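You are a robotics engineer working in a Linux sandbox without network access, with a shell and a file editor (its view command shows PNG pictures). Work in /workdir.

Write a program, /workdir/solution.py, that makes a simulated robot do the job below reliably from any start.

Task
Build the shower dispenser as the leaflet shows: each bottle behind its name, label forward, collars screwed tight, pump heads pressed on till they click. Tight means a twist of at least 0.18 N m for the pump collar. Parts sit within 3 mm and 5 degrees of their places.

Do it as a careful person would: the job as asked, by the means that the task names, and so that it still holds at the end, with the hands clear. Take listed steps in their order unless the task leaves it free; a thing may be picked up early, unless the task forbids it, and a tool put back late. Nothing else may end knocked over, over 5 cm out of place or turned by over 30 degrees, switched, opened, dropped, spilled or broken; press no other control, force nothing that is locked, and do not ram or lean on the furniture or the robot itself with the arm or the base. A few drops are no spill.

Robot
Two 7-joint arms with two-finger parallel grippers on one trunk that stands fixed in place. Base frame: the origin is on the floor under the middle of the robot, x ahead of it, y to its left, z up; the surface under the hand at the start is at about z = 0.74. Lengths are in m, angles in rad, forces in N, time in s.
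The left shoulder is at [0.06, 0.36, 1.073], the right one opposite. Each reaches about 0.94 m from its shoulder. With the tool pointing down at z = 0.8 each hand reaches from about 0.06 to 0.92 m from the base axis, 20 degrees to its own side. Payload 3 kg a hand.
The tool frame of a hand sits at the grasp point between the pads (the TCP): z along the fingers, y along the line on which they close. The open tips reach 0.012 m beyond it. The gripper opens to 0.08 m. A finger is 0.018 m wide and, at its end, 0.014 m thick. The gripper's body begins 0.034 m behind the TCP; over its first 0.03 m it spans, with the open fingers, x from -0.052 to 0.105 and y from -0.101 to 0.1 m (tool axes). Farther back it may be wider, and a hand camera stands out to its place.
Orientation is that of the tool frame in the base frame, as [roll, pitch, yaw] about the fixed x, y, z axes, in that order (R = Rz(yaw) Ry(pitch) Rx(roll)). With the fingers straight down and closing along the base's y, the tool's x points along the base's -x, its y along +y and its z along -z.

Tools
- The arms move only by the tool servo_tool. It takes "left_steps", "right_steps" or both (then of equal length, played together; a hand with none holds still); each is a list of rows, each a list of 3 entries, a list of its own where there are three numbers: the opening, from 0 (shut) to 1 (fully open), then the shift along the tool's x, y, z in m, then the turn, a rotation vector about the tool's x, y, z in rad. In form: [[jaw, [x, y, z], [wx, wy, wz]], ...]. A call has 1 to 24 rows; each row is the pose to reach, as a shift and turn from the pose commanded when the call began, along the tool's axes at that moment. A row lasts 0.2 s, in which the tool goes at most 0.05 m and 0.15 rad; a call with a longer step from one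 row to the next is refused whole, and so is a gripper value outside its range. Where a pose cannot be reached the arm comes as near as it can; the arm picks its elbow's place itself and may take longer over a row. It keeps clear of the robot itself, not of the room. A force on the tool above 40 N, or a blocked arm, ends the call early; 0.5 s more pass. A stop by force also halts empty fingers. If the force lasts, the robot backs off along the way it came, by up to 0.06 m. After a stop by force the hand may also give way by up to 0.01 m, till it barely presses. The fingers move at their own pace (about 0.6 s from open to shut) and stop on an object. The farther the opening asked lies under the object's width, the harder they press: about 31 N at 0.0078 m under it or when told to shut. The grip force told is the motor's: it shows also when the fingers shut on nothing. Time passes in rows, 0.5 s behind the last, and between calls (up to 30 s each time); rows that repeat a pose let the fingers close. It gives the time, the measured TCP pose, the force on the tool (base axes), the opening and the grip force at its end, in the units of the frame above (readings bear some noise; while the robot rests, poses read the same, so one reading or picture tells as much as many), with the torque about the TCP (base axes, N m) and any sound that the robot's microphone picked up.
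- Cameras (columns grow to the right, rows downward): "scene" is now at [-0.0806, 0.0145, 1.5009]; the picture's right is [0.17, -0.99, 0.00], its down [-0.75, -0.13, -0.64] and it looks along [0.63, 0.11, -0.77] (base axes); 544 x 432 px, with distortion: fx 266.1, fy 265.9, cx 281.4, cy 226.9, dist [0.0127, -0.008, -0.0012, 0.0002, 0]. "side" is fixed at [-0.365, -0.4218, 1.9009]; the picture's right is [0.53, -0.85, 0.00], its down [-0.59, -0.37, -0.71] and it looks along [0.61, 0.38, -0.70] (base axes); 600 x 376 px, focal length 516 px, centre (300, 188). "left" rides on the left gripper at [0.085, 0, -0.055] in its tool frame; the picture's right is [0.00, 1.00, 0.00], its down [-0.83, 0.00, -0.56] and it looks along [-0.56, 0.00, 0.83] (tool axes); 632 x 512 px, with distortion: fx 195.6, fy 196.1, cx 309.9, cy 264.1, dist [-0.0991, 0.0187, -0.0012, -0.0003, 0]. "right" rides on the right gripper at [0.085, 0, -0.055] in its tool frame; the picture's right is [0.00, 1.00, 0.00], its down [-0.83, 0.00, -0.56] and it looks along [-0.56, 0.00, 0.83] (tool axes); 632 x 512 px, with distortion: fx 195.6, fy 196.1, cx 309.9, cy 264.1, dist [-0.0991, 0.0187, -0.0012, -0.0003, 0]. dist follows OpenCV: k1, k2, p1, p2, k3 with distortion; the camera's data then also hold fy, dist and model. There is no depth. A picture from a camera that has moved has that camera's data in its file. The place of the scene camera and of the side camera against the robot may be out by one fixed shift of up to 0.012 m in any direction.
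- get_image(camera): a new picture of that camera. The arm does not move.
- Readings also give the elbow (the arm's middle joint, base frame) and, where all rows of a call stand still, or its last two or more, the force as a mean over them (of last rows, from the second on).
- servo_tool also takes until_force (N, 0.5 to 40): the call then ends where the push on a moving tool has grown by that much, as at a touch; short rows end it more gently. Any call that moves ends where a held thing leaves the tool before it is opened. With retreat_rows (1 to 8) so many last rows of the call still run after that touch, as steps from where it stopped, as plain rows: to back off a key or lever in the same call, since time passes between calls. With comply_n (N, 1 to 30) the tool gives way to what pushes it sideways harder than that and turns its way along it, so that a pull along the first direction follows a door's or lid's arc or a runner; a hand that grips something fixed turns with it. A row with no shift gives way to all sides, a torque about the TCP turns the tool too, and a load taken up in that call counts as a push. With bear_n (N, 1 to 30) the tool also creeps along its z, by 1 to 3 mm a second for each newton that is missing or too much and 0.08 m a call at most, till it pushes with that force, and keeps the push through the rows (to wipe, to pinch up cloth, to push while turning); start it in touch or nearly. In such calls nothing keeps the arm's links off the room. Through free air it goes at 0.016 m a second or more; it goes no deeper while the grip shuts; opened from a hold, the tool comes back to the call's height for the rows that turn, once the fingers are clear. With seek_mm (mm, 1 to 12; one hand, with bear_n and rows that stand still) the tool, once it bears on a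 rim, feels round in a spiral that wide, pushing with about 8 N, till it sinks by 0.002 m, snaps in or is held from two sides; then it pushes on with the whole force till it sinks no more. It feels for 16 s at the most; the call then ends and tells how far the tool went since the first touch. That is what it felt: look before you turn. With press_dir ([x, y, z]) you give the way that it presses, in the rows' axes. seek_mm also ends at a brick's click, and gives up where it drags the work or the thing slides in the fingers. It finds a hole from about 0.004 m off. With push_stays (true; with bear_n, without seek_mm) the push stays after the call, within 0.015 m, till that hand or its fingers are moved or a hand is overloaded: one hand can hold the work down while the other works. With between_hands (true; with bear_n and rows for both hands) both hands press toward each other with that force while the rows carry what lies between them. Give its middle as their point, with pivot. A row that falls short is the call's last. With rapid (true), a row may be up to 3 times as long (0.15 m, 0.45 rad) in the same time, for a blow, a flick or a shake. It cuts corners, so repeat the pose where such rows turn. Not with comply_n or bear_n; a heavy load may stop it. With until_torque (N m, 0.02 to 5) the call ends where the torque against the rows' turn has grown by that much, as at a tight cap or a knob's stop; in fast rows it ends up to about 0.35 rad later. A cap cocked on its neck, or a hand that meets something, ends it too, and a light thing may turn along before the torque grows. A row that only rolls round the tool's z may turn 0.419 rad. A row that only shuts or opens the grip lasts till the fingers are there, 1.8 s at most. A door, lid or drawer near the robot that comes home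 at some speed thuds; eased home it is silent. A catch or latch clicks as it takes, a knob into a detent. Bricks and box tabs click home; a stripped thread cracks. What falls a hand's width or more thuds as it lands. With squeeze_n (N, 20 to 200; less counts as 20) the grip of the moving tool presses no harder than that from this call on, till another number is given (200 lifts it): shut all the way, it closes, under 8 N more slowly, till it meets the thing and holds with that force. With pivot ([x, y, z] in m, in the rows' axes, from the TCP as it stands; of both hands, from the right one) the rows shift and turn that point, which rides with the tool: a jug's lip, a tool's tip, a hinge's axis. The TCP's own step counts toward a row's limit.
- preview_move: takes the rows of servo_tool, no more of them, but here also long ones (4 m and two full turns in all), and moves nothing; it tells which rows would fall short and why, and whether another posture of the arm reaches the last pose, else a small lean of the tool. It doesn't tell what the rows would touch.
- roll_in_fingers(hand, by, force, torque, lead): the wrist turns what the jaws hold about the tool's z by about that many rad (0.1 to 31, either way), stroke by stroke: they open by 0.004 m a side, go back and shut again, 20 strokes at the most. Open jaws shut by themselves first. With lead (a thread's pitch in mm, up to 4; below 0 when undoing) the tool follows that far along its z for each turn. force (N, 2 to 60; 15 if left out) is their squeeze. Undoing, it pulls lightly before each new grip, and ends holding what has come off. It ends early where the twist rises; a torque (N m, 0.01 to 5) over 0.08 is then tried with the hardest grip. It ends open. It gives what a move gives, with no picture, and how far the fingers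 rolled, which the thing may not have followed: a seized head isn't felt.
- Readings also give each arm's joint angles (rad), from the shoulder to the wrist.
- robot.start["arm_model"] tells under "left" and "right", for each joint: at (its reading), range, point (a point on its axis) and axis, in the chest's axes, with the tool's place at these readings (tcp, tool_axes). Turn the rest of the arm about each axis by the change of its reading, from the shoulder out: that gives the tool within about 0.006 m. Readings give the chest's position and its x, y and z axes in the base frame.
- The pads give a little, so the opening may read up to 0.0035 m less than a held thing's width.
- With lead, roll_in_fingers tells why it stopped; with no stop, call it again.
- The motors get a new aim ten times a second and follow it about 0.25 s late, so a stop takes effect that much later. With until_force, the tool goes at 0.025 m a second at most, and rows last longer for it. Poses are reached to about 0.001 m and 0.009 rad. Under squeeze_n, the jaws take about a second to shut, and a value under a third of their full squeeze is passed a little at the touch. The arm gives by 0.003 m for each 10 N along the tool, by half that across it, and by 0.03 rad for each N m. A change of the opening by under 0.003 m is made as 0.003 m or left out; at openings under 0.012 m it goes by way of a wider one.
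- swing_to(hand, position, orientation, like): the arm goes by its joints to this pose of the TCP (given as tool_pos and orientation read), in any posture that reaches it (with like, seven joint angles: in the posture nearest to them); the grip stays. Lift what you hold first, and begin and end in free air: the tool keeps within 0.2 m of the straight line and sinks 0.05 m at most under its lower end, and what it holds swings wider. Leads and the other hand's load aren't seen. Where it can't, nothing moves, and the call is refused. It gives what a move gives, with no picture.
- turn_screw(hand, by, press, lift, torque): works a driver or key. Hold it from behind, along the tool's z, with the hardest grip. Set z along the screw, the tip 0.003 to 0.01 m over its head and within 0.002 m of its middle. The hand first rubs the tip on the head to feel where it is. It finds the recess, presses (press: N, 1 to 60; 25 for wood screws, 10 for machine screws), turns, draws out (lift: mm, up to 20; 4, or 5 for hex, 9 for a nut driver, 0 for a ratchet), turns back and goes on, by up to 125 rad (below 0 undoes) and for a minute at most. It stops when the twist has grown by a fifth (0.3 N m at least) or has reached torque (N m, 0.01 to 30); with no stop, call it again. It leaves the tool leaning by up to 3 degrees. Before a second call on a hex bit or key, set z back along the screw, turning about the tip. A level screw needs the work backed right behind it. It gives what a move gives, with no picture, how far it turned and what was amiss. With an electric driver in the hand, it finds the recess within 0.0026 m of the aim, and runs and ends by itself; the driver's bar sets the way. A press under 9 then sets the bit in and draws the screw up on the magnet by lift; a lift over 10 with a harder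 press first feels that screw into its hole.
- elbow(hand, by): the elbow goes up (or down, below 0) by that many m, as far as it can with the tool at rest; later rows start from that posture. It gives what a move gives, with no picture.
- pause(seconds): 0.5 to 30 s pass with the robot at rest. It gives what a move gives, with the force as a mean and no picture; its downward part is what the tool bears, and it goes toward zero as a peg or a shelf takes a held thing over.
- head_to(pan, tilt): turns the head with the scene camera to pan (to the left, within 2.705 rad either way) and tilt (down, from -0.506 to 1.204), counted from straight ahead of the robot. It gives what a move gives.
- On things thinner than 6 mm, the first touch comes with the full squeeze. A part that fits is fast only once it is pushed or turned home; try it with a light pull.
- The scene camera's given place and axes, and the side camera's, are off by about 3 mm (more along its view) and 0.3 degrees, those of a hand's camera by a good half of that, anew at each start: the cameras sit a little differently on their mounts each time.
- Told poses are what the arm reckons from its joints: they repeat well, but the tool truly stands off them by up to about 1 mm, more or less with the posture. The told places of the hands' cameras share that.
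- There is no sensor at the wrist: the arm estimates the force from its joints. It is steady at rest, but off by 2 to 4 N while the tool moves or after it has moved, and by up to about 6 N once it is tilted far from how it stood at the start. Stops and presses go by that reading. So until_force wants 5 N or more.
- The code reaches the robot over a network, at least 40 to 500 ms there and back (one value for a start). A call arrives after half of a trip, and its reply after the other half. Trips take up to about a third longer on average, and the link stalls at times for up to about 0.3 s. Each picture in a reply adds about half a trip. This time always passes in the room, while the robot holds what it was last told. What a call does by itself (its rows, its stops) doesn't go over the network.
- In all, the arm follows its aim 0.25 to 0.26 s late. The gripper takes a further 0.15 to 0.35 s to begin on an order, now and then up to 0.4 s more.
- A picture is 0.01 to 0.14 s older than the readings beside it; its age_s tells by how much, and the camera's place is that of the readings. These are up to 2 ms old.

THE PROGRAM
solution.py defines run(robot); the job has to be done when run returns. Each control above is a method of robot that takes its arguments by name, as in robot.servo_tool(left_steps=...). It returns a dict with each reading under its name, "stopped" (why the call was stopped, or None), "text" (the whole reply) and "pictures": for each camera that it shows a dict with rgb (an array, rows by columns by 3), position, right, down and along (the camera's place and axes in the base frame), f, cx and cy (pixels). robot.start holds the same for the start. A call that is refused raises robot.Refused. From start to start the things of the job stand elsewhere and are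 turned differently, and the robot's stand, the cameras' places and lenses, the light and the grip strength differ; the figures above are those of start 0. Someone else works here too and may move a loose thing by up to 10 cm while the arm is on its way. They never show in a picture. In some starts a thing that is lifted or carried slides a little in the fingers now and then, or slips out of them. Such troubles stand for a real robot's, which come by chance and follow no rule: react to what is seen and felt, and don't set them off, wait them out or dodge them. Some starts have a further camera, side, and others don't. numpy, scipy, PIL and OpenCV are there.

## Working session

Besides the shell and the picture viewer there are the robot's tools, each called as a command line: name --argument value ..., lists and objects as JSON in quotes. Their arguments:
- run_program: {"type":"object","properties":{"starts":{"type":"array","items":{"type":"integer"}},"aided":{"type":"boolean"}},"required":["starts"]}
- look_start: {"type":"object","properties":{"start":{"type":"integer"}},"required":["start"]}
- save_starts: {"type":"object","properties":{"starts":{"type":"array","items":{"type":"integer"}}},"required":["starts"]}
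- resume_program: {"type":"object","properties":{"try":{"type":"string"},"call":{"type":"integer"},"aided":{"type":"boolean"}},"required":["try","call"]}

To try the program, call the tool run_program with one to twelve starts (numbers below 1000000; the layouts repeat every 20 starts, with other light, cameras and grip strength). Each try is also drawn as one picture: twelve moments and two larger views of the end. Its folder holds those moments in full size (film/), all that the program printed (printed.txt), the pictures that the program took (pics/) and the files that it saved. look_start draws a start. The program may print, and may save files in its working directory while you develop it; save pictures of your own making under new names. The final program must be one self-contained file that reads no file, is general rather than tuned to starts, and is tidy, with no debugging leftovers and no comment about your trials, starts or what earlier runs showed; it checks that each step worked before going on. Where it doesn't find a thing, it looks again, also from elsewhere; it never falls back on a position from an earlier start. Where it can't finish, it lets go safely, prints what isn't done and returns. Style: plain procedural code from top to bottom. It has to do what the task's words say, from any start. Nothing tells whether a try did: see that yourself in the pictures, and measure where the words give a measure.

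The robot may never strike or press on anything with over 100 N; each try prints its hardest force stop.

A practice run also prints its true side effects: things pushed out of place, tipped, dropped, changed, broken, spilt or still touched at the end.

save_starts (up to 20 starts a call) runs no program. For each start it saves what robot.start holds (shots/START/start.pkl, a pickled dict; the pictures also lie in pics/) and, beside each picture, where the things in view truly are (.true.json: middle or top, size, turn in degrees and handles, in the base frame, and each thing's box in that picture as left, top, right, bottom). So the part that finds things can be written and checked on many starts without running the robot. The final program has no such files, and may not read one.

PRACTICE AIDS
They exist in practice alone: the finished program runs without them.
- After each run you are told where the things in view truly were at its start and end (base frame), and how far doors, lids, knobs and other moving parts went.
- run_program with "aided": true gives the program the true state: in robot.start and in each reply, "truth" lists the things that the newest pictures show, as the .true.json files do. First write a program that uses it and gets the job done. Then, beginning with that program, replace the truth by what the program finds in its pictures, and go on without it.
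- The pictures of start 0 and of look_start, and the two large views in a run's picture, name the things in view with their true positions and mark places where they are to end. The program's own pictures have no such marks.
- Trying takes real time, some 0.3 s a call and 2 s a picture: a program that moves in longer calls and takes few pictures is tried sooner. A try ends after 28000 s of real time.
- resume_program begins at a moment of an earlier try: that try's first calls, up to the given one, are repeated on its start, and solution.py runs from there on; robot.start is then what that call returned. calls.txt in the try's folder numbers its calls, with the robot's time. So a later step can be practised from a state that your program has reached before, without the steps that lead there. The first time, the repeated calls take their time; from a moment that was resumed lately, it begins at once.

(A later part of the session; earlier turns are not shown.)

run_program --starts '[80,82,84,86,89,90,91,92,93,94]' --aided true

```text
start 80: the program ran to its end; ended at 791 s after 480 calls; force stops 0; side effects: none; picture: runs/023_start80/film.png
truly, at the start (base frame, m): locking bar middle [0.42, 0.1, 0.764], turned -90.0 degrees; square shampoo bottle middle [0.534, 0.339, 0.81], turned -100.0 degrees; dispenser pump middle [0.62, -0.08, 0.808], turned -90.0 degrees; square conditioner bottle middle [0.62, 0.28, 0.81], turned -90.0 degrees; dispenser pump middle [0.62, -0.14, 0.808], turned -90.0 degrees; square shower gel bottle middle [0.602, 0.388, 0.81], turned 88.0 degrees; dispenser pump middle [0.62, -0.2, 0.808], turned -90.0 degrees; pump collar middle [0.53, -0.075, 0.759], turned -90.0 degrees; pump head middle [0.436, -0.075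, 0.761], turned -90.0 degrees; pump collar middle [0.53, -0.141, 0.759], turned -90.0 degrees; pump head middle [0.436, -0.141, 0.761], turned -90.0 degrees; pump collar middle [0.53, -0.207, 0.759], turned -90.0 degrees; pump head middle [0.467, -0.184, 0.761], turned 123.0 degrees; letter box door of flat 8 middle [0.392, -0.496, 1.007], turned to 0.0 degrees (shut 0.0, open 88.0); letter flap of flat 8 middle [0.392, -0.496, 1.04], turned to -0.0 degrees (shut 0.0, open 80.0); letter box lock of flat 7 middle [0.562, -0.51, 0.99], turned to 0.0 degrees (shut 0.0, open 90.0)
truly, at the end (base frame, m): locking bar middle [0.56, 0.1, 0.858], turned -90.0 degrees; square shampoo bottle middle [0.561, 0.169, 0.817], turned -90.0 degrees; dispenser pump middle [0.561, 0.169, 0.851], turned -49.0 degrees; square conditioner bottle middle [0.561, 0.101, 0.817], turned -90.0 degrees; dispenser pump middle [0.561, 0.1, 0.851], turned -92.0 degrees; square shower gel bottle middle [0.561, 0.033, 0.817], turned -90.0 degrees; dispenser pump middle [0.561, 0.032, 0.851], turned -34.0 degrees; pump collar middle [0.561, 0.101, 0.873], turned -62.0 degrees; pump head middle [0.552, 0.169, 0.904], turned -89.0 degrees; pump collar middle [0.561, 0.033, 0.873], turned -72.0 degrees; pump head middle [0.552, 0.1, 0.904], turned -90.0 degrees; pump collar middle [0.561, 0.169, 0.873], turned -101.0 degrees; pump head middle [0.552, 0.032, 0.904], turned -88.0 degrees; letter flap of flat 8 middle [0.392, -0.496, 1.04], turned to -0.0 degrees (shut 0.0, open 80.0); letter box door of flat 8 middle [0.392, -0.496, 1.007], turned to 0.0 degrees (shut 0.0, open 88.0); letter box door of flat 6 middle [0.392, -0.496, 1.132], turned to 0.0 degrees (shut 0.0, open 88.0)
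truly, parts that move: letter box door of flat 8 turns from 0 (shut) to 88 (open) degrees: 0 at the start, 0 to 0 on the way, 0 at the end; letter flap of flat 8 turns from 0 (shut) to 80 (open) degrees: -0 at the start, -0 to -0 on the way, -0 at the end; letter box lock of flat 7 turns from 0 (shut) to 90 (open) degrees: 0 at the start, 0 to 0 on the way, 0 at the end; letter flap of flat 7 turns from 0 (shut) to 80 (open) degrees: -0 at the start, -0 to -0 on the way, -0 at the end; letter box door of flat 6 turns from 0 (shut) to 88 (open) degrees: 0 at the start, 0 to 0 on the way, 0 at the end; letter box door of flat 7 turns from 0 (shut) to 88 (open) degrees: 0 at the start, 0 to 0 on the way, 0 at the end; letter box door of flat 5 turns from 0 (shut) to 88 (open) degrees: 0 at the start, 0 to 0 on the way, 0 at the end; letter box lock of flat 5 turns from 0 (shut) to 90 (open) degrees: 0 at the start, 0 to 0 on the way, 0 at the end
The dispenser is built.

start 82: the program ran to its end; ended at 827 s after 514 calls; force stops 0; side effects: none; picture: runs/023_start82/film.png
truly, at the start (base frame, m): locking bar middle [0.62, 0.05, 0.764], turned -90.0 degrees; square shampoo bottle middle [0.72, 0.3, 0.81], turned -90.0 degrees; dispenser pump middle [0.82, -0.13, 0.808], turned -90.0 degrees; square conditioner bottle middle [0.82, 0.23, 0.81], turned -90.0 degrees; dispenser pump middle [0.82, -0.19, 0.808], turned -90.0 degrees; square shower gel bottle middle [0.832, 0.355, 0.81], turned 2.0 degrees; dispenser pump middle [0.82, -0.25, 0.808], turned -90.0 degrees; pump collar middle [0.73, -0.125, 0.759], turned -90.0 degrees; pump head middle [0.636, -0.125, 0.761], turned -90.0 degrees; pump collar middle [0.739, -0.184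, 0.759], turned -84.0 degrees; pump head middle [0.636, -0.191, 0.761], turned -90.0 degrees; pump collar middle [0.739, -0.274, 0.759], turned -63.0 degrees; pump head middle [0.636, -0.257, 0.761], turned -90.0 degrees; letter box door of flat 6 middle [0.592, -0.546, 1.132], turned to 0.0 degrees (shut 0.0, open 88.0); letter flap of flat 8 middle [0.592, -0.546, 1.04], turned to -0.0 degrees (shut 0.0, open 80.0); letter flap of flat 6 middle [0.592, -0.546, 1.165], turned to -0.0 degrees (shut 0.0, open 80.0)
truly, at the end (base frame, m): locking bar middle [0.76, 0.05, 0.858], turned -90.0 degrees; square shampoo bottle middle [0.761, 0.118, 0.817], turned -90.0 degrees; dispenser pump middle [0.761, -0.018, 0.851], turned -92.0 degrees; square conditioner bottle middle [0.761, 0.05, 0.817], turned -90.0 degrees; dispenser pump middle [0.76, 0.119, 0.851], turned -80.0 degrees; square shower gel bottle middle [0.761, -0.017, 0.817], turned -90.0 degrees; dispenser pump middle [0.76, 0.05, 0.851], turned -92.0 degrees; pump collar middle [0.761, 0.118, 0.873], turned -95.0 degrees; pump head middle [0.752, -0.018, 0.904], turned -90.0 degrees; pump collar middle [0.761, 0.05, 0.873], turned -51.0 degrees; pump head middle [0.752, 0.049, 0.904], turned -89.0 degrees; pump collar middle [0.761, -0.017, 0.873], turned -53.0 degrees; pump head middle [0.752, 0.119, 0.904], turned -89.0 degrees; letter flap of flat 8 middle [0.592, -0.546, 1.04], turned to -0.0 degrees (shut 0.0, open 80.0); letter box door of flat 8 middle [0.592, -0.546, 1.007], turned to 0.0 degrees (shut 0.0, open 88.0); letter box door of flat 6 middle [0.592, -0.546, 1.132], turned to 0.0 degrees (shut 0.0, open 88.0)
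truly, parts that move: letter box door of flat 6 turns from 0 (shut) to 88 (open) degrees: 0 at the start, 0 to 0 on the way, 0 at the end; letter flap of flat 8 turns from 0 (shut) to 80 (open) degrees: -0 at the start, -0 to -0 on the way, -0 at the end; letter flap of flat 6 turns from 0 (shut) to 80 (open) degrees: -0 at the start, -0 to -0 on the way, -0 at the end; letter box door of flat 7 turns from 0 (shut) to 88 (open) degrees: 0 at the start, 0 to 0 on the way, 0 at the end; letter flap of flat 7 turns from 0 (shut) to 80 (open) degrees: -0 at the start, -0 to -0 on the way, -0 at the end; letter box door of flat 8 turns from 0 (shut) to 88 (open) degrees: 0 at the start, 0 to 0 on the way, 0 at the end; letter box door of flat 5 turns from 0 (shut) to 88 (open) degrees: 0 at the start, 0 to 0 on the way, 0 at the end; letter box lock of flat 8 turns from 0 (shut) to 90 (open) degrees: 0 at the start, 0 to 0 on the way, 0 at the end
The dispenser is built.

start 84: the program ran to its end; ended at 948 s after 502 calls; force stops 0; side effects: none; picture: runs/023_start84/film.png
truly, at the start (base frame, m): locking bar middle [0.62, 0.0, 0.764], turned -90.0 degrees; square shampoo bottle middle [0.706, 0.239, 0.81], turned 178.0 degrees; dispenser pump middle [0.82, -0.18, 0.808], turned -90.0 degrees; square conditioner bottle middle [0.82, 0.18, 0.81], turned -90.0 degrees; dispenser pump middle [0.82, -0.24, 0.808], turned -90.0 degrees; square shower gel bottle middle [0.82, 0.29, 0.81], turned -90.0 degrees; dispenser pump middle [0.82, -0.3, 0.808], turned -90.0 degrees; pump collar middle [0.73, -0.175, 0.759], turned -90.0 degrees; pump head middle [0.641, -0.155, 0.761], turned -90.0 degrees; pump collar middle [0.73, -0.241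, 0.759], turned -90.0 degrees; pump head middle [0.636, -0.241, 0.761], turned -90.0 degrees; pump collar middle [0.73, -0.307, 0.759], turned -90.0 degrees; pump head middle [0.636, -0.307, 0.761], turned -90.0 degrees; letter flap of flat 8 middle [0.592, -0.596, 1.04], turned to -0.0 degrees (shut 0.0, open 80.0); letter box door of flat 8 middle [0.592, -0.596, 1.007], turned to 0.0 degrees (shut 0.0, open 88.0); letter box lock of flat 8 middle [0.492, -0.61, 0.99], turned to 0.0 degrees (shut 0.0, open 90.0)
truly, at the end (base frame, m): locking bar middle [0.76, 0.0, 0.858], turned -90.0 degrees; square shampoo bottle middle [0.761, 0.069, 0.817], turned -90.0 degrees; dispenser pump middle [0.76, -0.068, 0.851], turned -52.0 degrees; square conditioner bottle middle [0.761, 0.0, 0.817], turned -90.0 degrees; dispenser pump middle [0.761, 0.069, 0.851], turned -72.0 degrees; square shower gel bottle middle [0.76, -0.067, 0.817], turned -90.0 degrees; dispenser pump middle [0.76, 0.0, 0.851], turned -91.0 degrees; pump collar middle [0.76, -0.067, 0.873], turned -88.0 degrees; pump head middle [0.751, -0.068, 0.904], turned -90.0 degrees; pump collar middle [0.761, 0.0, 0.873], turned -107.0 degrees; pump head middle [0.752, 0.0, 0.904], turned -89.0 degrees; pump collar middle [0.761, 0.069, 0.873], turned -95.0 degrees; pump head middle [0.753, 0.069, 0.904], turned -89.0 degrees; letter flap of flat 8 middle [0.592, -0.596, 1.04], turned to -0.0 degrees (shut 0.0, open 80.0); letter box door of flat 8 middle [0.592, -0.596, 1.007], turned to 0.0 degrees (shut 0.0, open 88.0); letter box door of flat 6 middle [0.592, -0.596, 1.132], turned to 0.0 degrees (shut 0.0, open 88.0)
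truly, parts that move: letter flap of flat 8 turns from 0 (shut) to 80 (open) degrees: -0 at the start, -0 to -0 on the way, -0 at the end; letter box door of flat 8 turns from 0 (shut) to 88 (open) degrees: 0 at the start, 0 to 0 on the way, 0 at the end; letter box lock of flat 8 turns from 0 (shut) to 90 (open) degrees: 0 at the start, 0 to 0 on the way, 0 at the end; letter box door of flat 7 turns from 0 (shut) to 88 (open) degrees: 0 at the start, 0 to 0 on the way, 0 at the end; letter box door of flat 6 turns from 0 (shut) to 88 (open) degrees: 0 at the start, 0 to 0 on the way, 0 at the end; letter box door of flat 5 turns from 0 (shut) to 88 (open) degrees: 0 at the start, 0 to 0 on the way, 0 at the end; letter flap of flat 5 turns from 0 (shut) to 80 (open) degrees: -0 at the start, -0 to -0 on the way, -0 at the end
The dispenser is built.

start 86: the program ran to its end; ended at 805 s after 501 calls; force stops 0; side effects: none; picture: runs/023_start86/film.png
truly, at the start (base frame, m): locking bar middle [0.47, 0.05, 0.764], turned -90.0 degrees; square shampoo bottle middle [0.57, 0.281, 0.81], turned 150.0 degrees; dispenser pump middle [0.67, -0.13, 0.808], turned -90.0 degrees; square conditioner bottle middle [0.67, 0.23, 0.81], turned -90.0 degrees; dispenser pump middle [0.67, -0.19, 0.808], turned -90.0 degrees; square shower gel bottle middle [0.675, 0.333, 0.81], turned 125.0 degrees; dispenser pump middle [0.67, -0.25, 0.808], turned -90.0 degrees; pump collar middle [0.58, -0.125, 0.759], turned -90.0 degrees; pump head middle [0.486, -0.125, 0.761], turned -90.0 degrees; pump collar middle [0.58, -0.191, 0.759], turned -90.0 degrees; pump head middle [0.486, -0.191, 0.761], turned -90.0 degrees; pump collar middle [0.594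, -0.259, 0.759], turned 91.0 degrees; pump head middle [0.479, -0.262, 0.761], turned -155.0 degrees; letter flap of flat 8 middle [0.442, -0.546, 1.04], turned to -0.0 degrees (shut 0.0, open 80.0); letter box door of flat 6 middle [0.442, -0.546, 1.132], turned to 0.0 degrees (shut 0.0, open 88.0); letter box door of flat 8 middle [0.442, -0.546, 1.007], turned to 0.0 degrees (shut 0.0, open 88.0)
truly, at the end (base frame, m): locking bar middle [0.611, 0.05, 0.858], turned -90.0 degrees; square shampoo bottle middle [0.611, 0.119, 0.817], turned -90.0 degrees; dispenser pump middle [0.61, 0.119, 0.851], turned -89.0 degrees; square conditioner bottle middle [0.611, 0.051, 0.817], turned -90.0 degrees; dispenser pump middle [0.611, 0.05, 0.851], turned -90.0 degrees; square shower gel bottle middle [0.611, -0.017, 0.817], turned -90.0 degrees; dispenser pump middle [0.61, -0.017, 0.851], turned -82.0 degrees; pump collar middle [0.611, -0.017, 0.873], turned -89.0 degrees; pump head middle [0.602, 0.05, 0.904], turned -90.0 degrees; pump collar middle [0.611, 0.051, 0.873], turned -95.0 degrees; pump head middle [0.602, 0.119, 0.904], turned -90.0 degrees; pump collar middle [0.611, 0.119, 0.873], turned 84.0 degrees; pump head middle [0.602, -0.017, 0.904], turned -90.0 degrees; letter flap of flat 8 middle [0.442, -0.546, 1.04], turned to -0.0 degrees (shut 0.0, open 80.0); letter box door of flat 8 middle [0.442, -0.546, 1.007], turned to 0.0 degrees (shut 0.0, open 88.0); letter box door of flat 6 middle [0.442, -0.546, 1.132], turned to 0.0 degrees (shut 0.0, open 88.0)
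truly, parts that move: letter flap of flat 8 turns from 0 (shut) to 80 (open) degrees: -0 at the start, -0 to -0 on the way, -0 at the end; letter box door of flat 6 turns from 0 (shut) to 88 (open) degrees: 0 at the start, 0 to 0 on the way, 0 at the end; letter box door of flat 8 turns from 0 (shut) to 88 (open) degrees: 0 at the start, 0 to 0 on the way, 0 at the end; letter box door of flat 7 turns from 0 (shut) to 88 (open) degrees: 0 at the start, 0 to 0 on the way, 0 at the end; letter flap of flat 7 turns from 0 (shut) to 80 (open) degrees: -0 at the start, -0 to -0 on the way, -0 at the end; letter box lock of flat 8 turns from 0 (shut) to 90 (open) degrees: 0 at the start, 0 to 0 on the way, 0 at the end
The dispenser is built.

start 89: the program ran to its end; ended at 775 s after 477 calls; force stops 0; side effects: none; picture: runs/023_start89/film.png
truly, at the start (base frame, m): locking bar middle [0.42, -0.05, 0.764], turned -90.0 degrees; square shampoo bottle middle [0.52, 0.2, 0.81], turned -90.0 degrees; dispenser pump middle [0.62, -0.23, 0.808], turned -90.0 degrees; square conditioner bottle middle [0.62, 0.13, 0.81], turned -90.0 degrees; dispenser pump middle [0.62, -0.29, 0.808], turned -90.0 degrees; square shower gel bottle middle [0.606, 0.257, 0.81], turned -123.0 degrees; dispenser pump middle [0.62, -0.35, 0.808], turned -90.0 degrees; pump collar middle [0.53, -0.225, 0.759], turned -90.0 degrees; pump head middle [0.462, -0.229, 0.761], turned 6.0 degrees; pump collar middle [0.521, -0.306, 0.759], turned 14.0 degrees; pump head middle [0.461, -0.282, 0.761], turned 176.0 degrees; pump collar middle [0.53, -0.357, 0.759], turned -90.0 degrees; pump head middle [0.436, -0.357, 0.761], turned -90.0 degrees; letter flap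 of flat 8 middle [0.392, -0.646, 1.04], turned to -0.0 degrees (shut 0.0, open 80.0); letter box door of flat 8 middle [0.392, -0.646, 1.007], turned to 0.0 degrees (shut 0.0, open 88.0); letter box door of flat 6 middle [0.392, -0.646, 1.132], turned to 0.0 degrees (shut 0.0, open 88.0)
truly, at the end (base frame, m): locking bar middle [0.56, -0.05, 0.858], turned -90.0 degrees; square shampoo bottle middle [0.561, 0.019, 0.817], turned -90.0 degrees; dispenser pump middle [0.561, -0.117, 0.851], turned -90.0 degrees; square conditioner bottle middle [0.561, -0.049, 0.817], turned -90.0 degrees; dispenser pump middle [0.561, 0.019, 0.851], turned -88.0 degrees; square shower gel bottle middle [0.561, -0.117, 0.817], turned -90.0 degrees; dispenser pump middle [0.561, -0.049, 0.851], turned -90.0 degrees; pump collar middle [0.561, 0.019, 0.873], turned -84.0 degrees; pump head middle [0.552, -0.049, 0.904], turned -90.0 degrees; pump collar middle [0.561, -0.117, 0.873], turned 12.0 degrees; pump head middle [0.552, -0.117, 0.904], turned -92.0 degrees; pump collar middle [0.561, -0.049, 0.873], turned -97.0 degrees; pump head middle [0.553, 0.019, 0.904], turned -90.0 degrees; letter flap of flat 8 middle [0.392, -0.646, 1.04], turned to -0.0 degrees (shut 0.0, open 80.0); letter box door of flat 8 middle [0.392, -0.646, 1.007], turned to 0.0 degrees (shut 0.0, open 88.0); letter box door of flat 6 middle [0.392, -0.646, 1.132], turned to 0.0 degrees (shut 0.0, open 88.0)
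truly, parts that move: letter flap of flat 8 turns from 0 (shut) to 80 (open) degrees: -0 at the start, -0 to -0 on the way, -0 at the end; letter box door of flat 8 turns from 0 (shut) to 88 (open) degrees: 0 at the start, 0 to 0 on the way, 0 at the end; letter box door of flat 6 turns from 0 (shut) to 88 (open) degrees: 0 at the start, 0 to 0 on the way, 0 at the end; letter box lock of flat 7 turns from 0 (shut) to 90 (open) degrees: 0 at the start, 0 to 0 on the way, 0 at the end; letter box door of flat 7 turns from 0 (shut) to 88 (open) degrees: 0 at the start, 0 to 0 on the way, 0 at the end; letter box door of flat 5 turns from 0 (shut) to 88 (open) degrees: 0 at the start, 0 to 0 on the way, 0 at the end
The dispenser is built.

start 90: the program ran to its end; ended at 1932 s after 1067 calls; force stops 4, the hardest at 50 N; side effects: none; picture: runs/023_start90/film.png
truly, at the start (base frame, m): locking bar middle [0.52, 0.15, 0.764], turned -90.0 degrees; square shampoo bottle middle [0.62, 0.4, 0.81], turned -90.0 degrees; dispenser pump middle [0.72, -0.03, 0.808], turned -90.0 degrees; square conditioner bottle middle [0.731, 0.328, 0.81], turned 77.0 degrees; dispenser pump middle [0.72, -0.09, 0.808], turned -90.0 degrees; square shower gel bottle middle [0.72, 0.44, 0.81], turned -90.0 degrees; dispenser pump middle [0.72, -0.15, 0.808], turned -90.0 degrees; pump collar middle [0.63, -0.025, 0.759], turned -90.0 degrees; pump head middle [0.536, -0.025, 0.761], turned -90.0 degrees; pump collar middle [0.63, -0.091, 0.759], turned -90.0 degrees; pump head middle [0.565, -0.108, 0.761], turned 97.0 degrees; pump collar middle [0.641, -0.172, 0.759], turned -120.0 degrees; pump head middle [0.54, -0.167, 0.761], turned -94.0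 degrees; letter box door of flat 8 middle [0.492, -0.446, 1.007], turned to 0.0 degrees (shut 0.0, open 88.0); letter flap of flat 8 middle [0.492, -0.446, 1.04], turned to -0.0 degrees (shut 0.0, open 80.0); letter box door of flat 6 middle [0.492, -0.446, 1.132], turned to 0.0 degrees (shut 0.0, open 88.0)
truly, at the end (base frame, m): locking bar middle [0.583, -0.123, 0.879], turned -27.0 degrees; square shampoo bottle middle [0.52, -0.091, 0.842], turned -60.0 degrees; dispenser pump middle [0.524, -0.093, 0.876], turned -26.0 degrees; square conditioner bottle middle [0.58, -0.12, 0.838], turned -31.0 degrees; dispenser pump middle [0.583, -0.122, 0.872], turned 37.0 degrees; square shower gel bottle middle [0.643, -0.154, 0.827], turned -28.0 degrees; dispenser pump middle [0.643, -0.154, 0.861], turned 36.0 degrees; pump collar middle [0.525, -0.093, 0.898], turned -94.0 degrees; pump head middle [0.537, -0.026, 0.761], turned -90.0 degrees; pump collar middle [0.585, -0.123, 0.893], turned -37.0 degrees; pump head middle [0.539, -0.101, 0.927], turned 60.0 degrees; pump collar middle [0.644, -0.155, 0.883], turned -30.0 degrees; pump head middle [0.541, -0.168, 0.761], turned -94.0 degrees; dispenser caddy middle [0.582, -0.122, 0.817], turned -28.0 degrees; letter flap of flat 8 middle [0.492, -0.446, 1.04], turned to -0.0 degrees (shut 0.0, open 80.0); letter box door of flat 8 middle [0.492, -0.446, 1.007], turned to 0.0 degrees (shut 0.0, open 88.0)
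truly, parts that move: letter box door of flat 8 turns from 0 (shut) to 88 (open) degrees: 0 at the start, 0 to 0 on the way, 0 at the end; letter flap of flat 8 turns from 0 (shut) to 80 (open) degrees: -0 at the start, -0 to -0 on the way, -0 at the end; letter box door of flat 6 turns from 0 (shut) to 88 (open) degrees: 0 at the start, 0 to 0 on the way, 0 at the end; letter box lock of flat 7 turns from 0 (shut) to 90 (open) degrees: 0 at the start, 0 to 0 on the way, 0 at the end; letter box door of flat 7 turns from 0 (shut) to 88 (open) degrees: 0 at the start, 0 to 0 on the way, 0 at the end; letter box door of flat 5 turns from 0 (shut) to 88 (open) degrees: 0 at the start, 0 to 0 on the way, 0 at the end
Stopped: a head is not to be found. Not done: pump heads.

start 91: the program ran to its end; ended at 873 s after 550 calls; force stops 0; side effects: none; picture: runs/023_start91/film.png
truly, at the start (base frame, m): locking bar middle [0.52, 0.1, 0.764], turned -90.0 degrees; square shampoo bottle middle [0.624, 0.316, 0.81], turned -69.0 degrees; dispenser pump middle [0.72, -0.08, 0.808], turned -90.0 degrees; square conditioner bottle middle [0.701, 0.282, 0.81], turned -113.0 degrees; dispenser pump middle [0.72, -0.14, 0.808], turned -90.0 degrees; square shower gel bottle middle [0.706, 0.368, 0.81], turned -146.0 degrees; dispenser pump middle [0.72, -0.2, 0.808], turned -90.0 degrees; pump collar middle [0.63, -0.075, 0.759], turned -90.0 degrees; pump head middle [0.536, -0.075, 0.761], turned -90.0 degrees; pump collar middle [0.63, -0.141, 0.759], turned -90.0 degrees; pump head middle [0.536, -0.141, 0.761], turned -90.0 degrees; pump collar middle [0.63, -0.207, 0.759], turned -90.0 degrees; pump head middle [0.536, -0.207, 0.761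], turned -90.0 degrees; letter box door of flat 8 middle [0.492, -0.496, 1.007], turned to 0.0 degrees (shut 0.0, open 88.0); letter flap of flat 8 middle [0.492, -0.496, 1.04], turned to -0.0 degrees (shut 0.0, open 80.0); letter box door of flat 6 middle [0.492, -0.496, 1.132], turned to 0.0 degrees (shut 0.0, open 88.0)
truly, at the end (base frame, m): locking bar middle [0.66, 0.1, 0.858], turned -90.0 degrees; square shampoo bottle middle [0.661, 0.168, 0.817], turned -90.0 degrees; dispenser pump middle [0.661, 0.168, 0.851], turned -91.0 degrees; square conditioner bottle middle [0.661, 0.101, 0.817], turned -90.0 degrees; dispenser pump middle [0.661, 0.101, 0.851], turned -92.0 degrees; square shower gel bottle middle [0.661, 0.033, 0.817], turned -90.0 degrees; dispenser pump middle [0.66, 0.033, 0.851], turned -28.0 degrees; pump collar middle [0.661, 0.168, 0.873], turned -85.0 degrees; pump head middle [0.653, 0.101, 0.904], turned -90.0 degrees; pump collar middle [0.661, 0.033, 0.873], turned -84.0 degrees; pump head middle [0.653, 0.168, 0.904], turned -89.0 degrees; pump collar middle [0.661, 0.101, 0.873], turned -79.0 degrees; pump head middle [0.651, 0.033, 0.904], turned -90.0 degrees; letter flap of flat 8 middle [0.492, -0.496, 1.04], turned to -0.0 degrees (shut 0.0, open 80.0); letter box door of flat 8 middle [0.492, -0.496, 1.007], turned to 0.0 degrees (shut 0.0, open 88.0); letter box door of flat 6 middle [0.492, -0.496, 1.132], turned to 0.0 degrees (shut 0.0, open 88.0)
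truly, parts that move: letter box door of flat 8 turns from 0 (shut) to 88 (open) degrees: 0 at the start, 0 to 0 on the way, 0 at the end; letter flap of flat 8 turns from 0 (shut) to 80 (open) degrees: -0 at the start, -0 to -0 on the way, -0 at the end; letter box door of flat 6 turns from 0 (shut) to 88 (open) degrees: 0 at the start, 0 to 0 on the way, 0 at the end; letter box lock of flat 7 turns from 0 (shut) to 90 (open) degrees: 0 at the start, 0 to 0 on the way, 0 at the end; letter flap of flat 7 turns from 0 (shut) to 80 (open) degrees: -0 at the start, -0 to -0 on the way, -0 at the end; letter box door of flat 7 turns from 0 (shut) to 88 (open) degrees: 0 at the start, 0 to 0 on the way, 0 at the end
The dispenser is built.

start 92: the program ran to its end; ended at 856 s after 474 calls; force stops 0; side effects: none; picture: runs/023_start92/film.png
truly, at the start (base frame, m): locking bar middle [0.47, 0.05, 0.764], turned -90.0 degrees; square shampoo bottle middle [0.57, 0.3, 0.81], turned -90.0 degrees; dispenser pump middle [0.67, -0.13, 0.808], turned -90.0 degrees; square conditioner bottle middle [0.67, 0.23, 0.81], turned -90.0 degrees; dispenser pump middle [0.67, -0.19, 0.808], turned -90.0 degrees; square shower gel bottle middle [0.67, 0.34, 0.81], turned -90.0 degrees; dispenser pump middle [0.67, -0.25, 0.808], turned -90.0 degrees; pump collar middle [0.58, -0.125, 0.759], turned -90.0 degrees; pump head middle [0.486, -0.125, 0.761], turned -90.0 degrees; pump collar middle [0.593, -0.185, 0.759], turned -156.0 degrees; pump head middle [0.498, -0.171, 0.761], turned -124.0 degrees; pump collar middle [0.58, -0.257, 0.759], turned -90.0 degrees; pump head middle [0.486, -0.257, 0.761], turned -90.0 degrees; letter flap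 of flat 8 middle [0.442, -0.546, 1.04], turned to -0.0 degrees (shut 0.0, open 80.0); letter box door of flat 8 middle [0.442, -0.546, 1.007], turned to 0.0 degrees (shut 0.0, open 88.0); letter box door of flat 6 middle [0.442, -0.546, 1.132], turned to 0.0 degrees (shut 0.0, open 88.0)
truly, at the end (base frame, m): locking bar middle [0.61, 0.05, 0.858], turned -90.0 degrees; square shampoo bottle middle [0.611, 0.119, 0.817], turned -90.0 degrees; dispenser pump middle [0.61, 0.119, 0.851], turned -90.0 degrees; square conditioner bottle middle [0.611, 0.051, 0.817], turned -90.0 degrees; dispenser pump middle [0.611, 0.05, 0.851], turned -93.0 degrees; square shower gel bottle middle [0.611, -0.017, 0.817], turned -90.0 degrees; dispenser pump middle [0.611, -0.017, 0.851], turned -95.0 degrees; pump collar middle [0.611, -0.017, 0.873], turned -84.0 degrees; pump head middle [0.602, -0.017, 0.904], turned -90.0 degrees; pump collar middle [0.611, 0.051, 0.873], turned -152.0 degrees; pump head middle [0.602, 0.05, 0.904], turned -90.0 degrees; pump collar middle [0.611, 0.119, 0.873], turned -93.0 degrees; pump head middle [0.602, 0.119, 0.904], turned -89.0 degrees; letter flap of flat 8 middle [0.442, -0.546, 1.04], turned to -0.0 degrees (shut 0.0, open 80.0); letter box door of flat 8 middle [0.442, -0.546, 1.007], turned to 0.0 degrees (shut 0.0, open 88.0); letter box door of flat 6 middle [0.442, -0.546, 1.132], turned to 0.0 degrees (shut 0.0, open 88.0)
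truly, parts that move: letter flap of flat 8 turns from 0 (shut) to 80 (open) degrees: -0 at the start, -0 to -0 on the way, -0 at the end; letter box door of flat 8 turns from 0 (shut) to 88 (open) degrees: 0 at the start, 0 to 0 on the way, 0 at the end; letter box door of flat 6 turns from 0 (shut) to 88 (open) degrees: 0 at the start, 0 to 0 on the way, 0 at the end; letter box lock of flat 7 turns from 0 (shut) to 90 (open) degrees: 0 at the start, 0 to 0 on the way, 0 at the end; letter flap of flat 7 turns from 0 (shut) to 80 (open) degrees: -0 at the start, -0 to -0 on the way, -0 at the end; letter box door of flat 7 turns from 0 (shut) to 88 (open) degrees: 0 at the start, 0 to 0 on the way, 0 at the end
The dispenser is built.

start 93: the program ran to its end; ended at 849 s after 553 calls; force stops 0; side effects: none; picture: runs/023_start93/film.png
truly, at the start (base frame, m): locking bar middle [0.57, 0.05, 0.764], turned -90.0 degrees; square shampoo bottle middle [0.67, 0.3, 0.81], turned -90.0 degrees; dispenser pump middle [0.77, -0.13, 0.808], turned -90.0 degrees; square conditioner bottle middle [0.77, 0.23, 0.81], turned -90.0 degrees; dispenser pump middle [0.77, -0.19, 0.808], turned -90.0 degrees; square shower gel bottle middle [0.758, 0.331, 0.81], turned 162.0 degrees; dispenser pump middle [0.77, -0.25, 0.808], turned -90.0 degrees; pump collar middle [0.68, -0.125, 0.759], turned -90.0 degrees; pump head middle [0.615, -0.102, 0.761], turned 139.0 degrees; pump collar middle [0.68, -0.191, 0.759], turned -90.0 degrees; pump head middle [0.586, -0.191, 0.761], turned -90.0 degrees; pump collar middle [0.693, -0.272, 0.759], turned -60.0 degrees; pump head middle [0.586, -0.257, 0.761], turned -90.0 degrees; letter flap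 of flat 8 middle [0.542, -0.546, 1.04], turned to -0.0 degrees (shut 0.0, open 80.0); letter box door of flat 8 middle [0.542, -0.546, 1.007], turned to 0.0 degrees (shut 0.0, open 88.0); letter box door of flat 6 middle [0.542, -0.546, 1.132], turned to 0.0 degrees (shut 0.0, open 88.0)
truly, at the end (base frame, m): locking bar middle [0.71, 0.05, 0.858], turned -90.0 degrees; square shampoo bottle middle [0.711, 0.118, 0.817], turned -90.0 degrees; dispenser pump middle [0.71, -0.017, 0.851], turned -90.0 degrees; square conditioner bottle middle [0.71, 0.051, 0.817], turned -90.0 degrees; dispenser pump middle [0.711, 0.118, 0.851], turned -81.0 degrees; square shower gel bottle middle [0.711, -0.017, 0.817], turned -90.0 degrees; dispenser pump middle [0.71, 0.05, 0.851], turned -90.0 degrees; pump collar middle [0.711, -0.017, 0.873], turned -88.0 degrees; pump head middle [0.701, -0.017, 0.904], turned -92.0 degrees; pump collar middle [0.71, 0.051, 0.873], turned -103.0 degrees; pump head middle [0.702, 0.05, 0.904], turned -90.0 degrees; pump collar middle [0.711, 0.118, 0.873], turned -49.0 degrees; pump head middle [0.702, 0.118, 0.904], turned -89.0 degrees; letter flap of flat 8 middle [0.542, -0.546, 1.04], turned to -0.0 degrees (shut 0.0, open 80.0); letter box door of flat 8 middle [0.542, -0.546, 1.007], turned to 0.0 degrees (shut 0.0, open 88.0); letter box door of flat 6 middle [0.542, -0.546, 1.132], turned to 0.0 degrees (shut 0.0, open 88.0)
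truly, parts that move: letter flap of flat 8 turns from 0 (shut) to 80 (open) degrees: -0 at the start, -0 to -0 on the way, -0 at the end; letter box door of flat 8 turns from 0 (shut) to 88 (open) degrees: 0 at the start, 0 to 0 on the way, 0 at the end; letter box door of flat 6 turns from 0 (shut) to 88 (open) degrees: 0 at the start, 0 to 0 on the way, 0 at the end; letter box lock of flat 7 turns from 0 (shut) to 90 (open) degrees: 0 at the start, 0 to 0 on the way, 0 at the end; letter flap of flat 7 turns from 0 (shut) to 80 (open) degrees: -0 at the start, -0 to -0 on the way, -0 at the end; letter box door of flat 7 turns from 0 (shut) to 88 (open) degrees: 0 at the start, 0 to 0 on the way, 0 at the end
The dispenser is built.

start 94: the program ran to its end; ended at 884 s after 507 calls; force stops 0; side effects: none; picture: runs/023_start94/film.png
truly, at the start (base frame, m): locking bar middle [0.47, 0.05, 0.764], turned -90.0 degrees; square shampoo bottle middle [0.56, 0.296, 0.81], turned 127.0 degrees; dispenser pump middle [0.67, -0.13, 0.808], turned -90.0 degrees; square conditioner bottle middle [0.67, 0.23, 0.81], turned -90.0 degrees; dispenser pump middle [0.67, -0.19, 0.808], turned -90.0 degrees; square shower gel bottle middle [0.67, 0.34, 0.81], turned -90.0 degrees; dispenser pump middle [0.67, -0.25, 0.808], turned -90.0 degrees; pump collar middle [0.575, -0.141, 0.759], turned 86.0 degrees; pump head middle [0.486, -0.125, 0.761], turned -90.0 degrees; pump collar middle [0.58, -0.191, 0.759], turned -90.0 degrees; pump head middle [0.515, -0.179, 0.761], turned 103.0 degrees; pump collar middle [0.575, -0.264, 0.759], turned -173.0 degrees; pump head middle [0.486, -0.257, 0.761], turned -90.0 degrees; letter box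 lock of flat 7 middle [0.612, -0.56, 0.99], turned to 0.0 degrees (shut 0.0, open 90.0); letter flap of flat 7 middle [0.712, -0.546, 1.04], turned to -0.0 degrees (shut 0.0, open 80.0); letter box door of flat 7 middle [0.712, -0.546, 1.007], turned to 0.0 degrees (shut 0.0, open 88.0)
truly, at the end (base frame, m): locking bar middle [0.61, 0.05, 0.858], turned -90.0 degrees; square shampoo bottle middle [0.611, 0.119, 0.817], turned -90.0 degrees; dispenser pump middle [0.611, 0.119, 0.851], turned -90.0 degrees; square conditioner bottle middle [0.61, 0.05, 0.817], turned -91.0 degrees; dispenser pump middle [0.61, 0.049, 0.851], turned -92.0 degrees; square shower gel bottle middle [0.611, -0.017, 0.817], turned -90.0 degrees; dispenser pump middle [0.611, -0.017, 0.851], turned -88.0 degrees; pump collar middle [0.611, -0.017, 0.873], turned 112.0 degrees; pump head middle [0.601, 0.05, 0.904], turned -95.0 degrees; pump collar middle [0.61, 0.05, 0.873], turned -19.0 degrees; pump head middle [0.602, -0.017, 0.904], turned -92.0 degrees; pump collar middle [0.611, 0.119, 0.873], turned -166.0 degrees; pump head middle [0.602, 0.119, 0.904], turned -90.0 degrees; letter flap of flat 8 middle [0.442, -0.546, 1.04], turned to -0.0 degrees (shut 0.0, open 80.0); letter box door of flat 8 middle [0.442, -0.546, 1.007], turned to 0.0 degrees (shut 0.0, open 88.0); letter box door of flat 6 middle [0.442, -0.546, 1.132], turned to 0.0 degrees (shut 0.0, open 88.0)
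truly, parts that move: letter box lock of flat 7 turns from 0 (shut) to 90 (open) degrees: 0 at the start, 0 to 0 on the way, 0 at the end; letter flap of flat 7 turns from 0 (shut) to 80 (open) degrees: -0 at the start, -0 to -0 on the way, -0 at the end; letter box door of flat 7 turns from 0 (shut) to 88 (open) degrees: 0 at the start, 0 to 0 on the way, 0 at the end; letter flap of flat 8 turns from 0 (shut) to 80 (open) degrees: -0 at the start, -0 to -0 on the way, -0 at the end; letter box door of flat 8 turns from 0 (shut) to 88 (open) degrees: 0 at the start, 0 to 0 on the way, 0 at the end; letter box door of flat 6 turns from 0 (shut) to 88 (open) degrees: 0 at the start, 0 to 0 on the way, 0 at the end
The dispenser is built.
```

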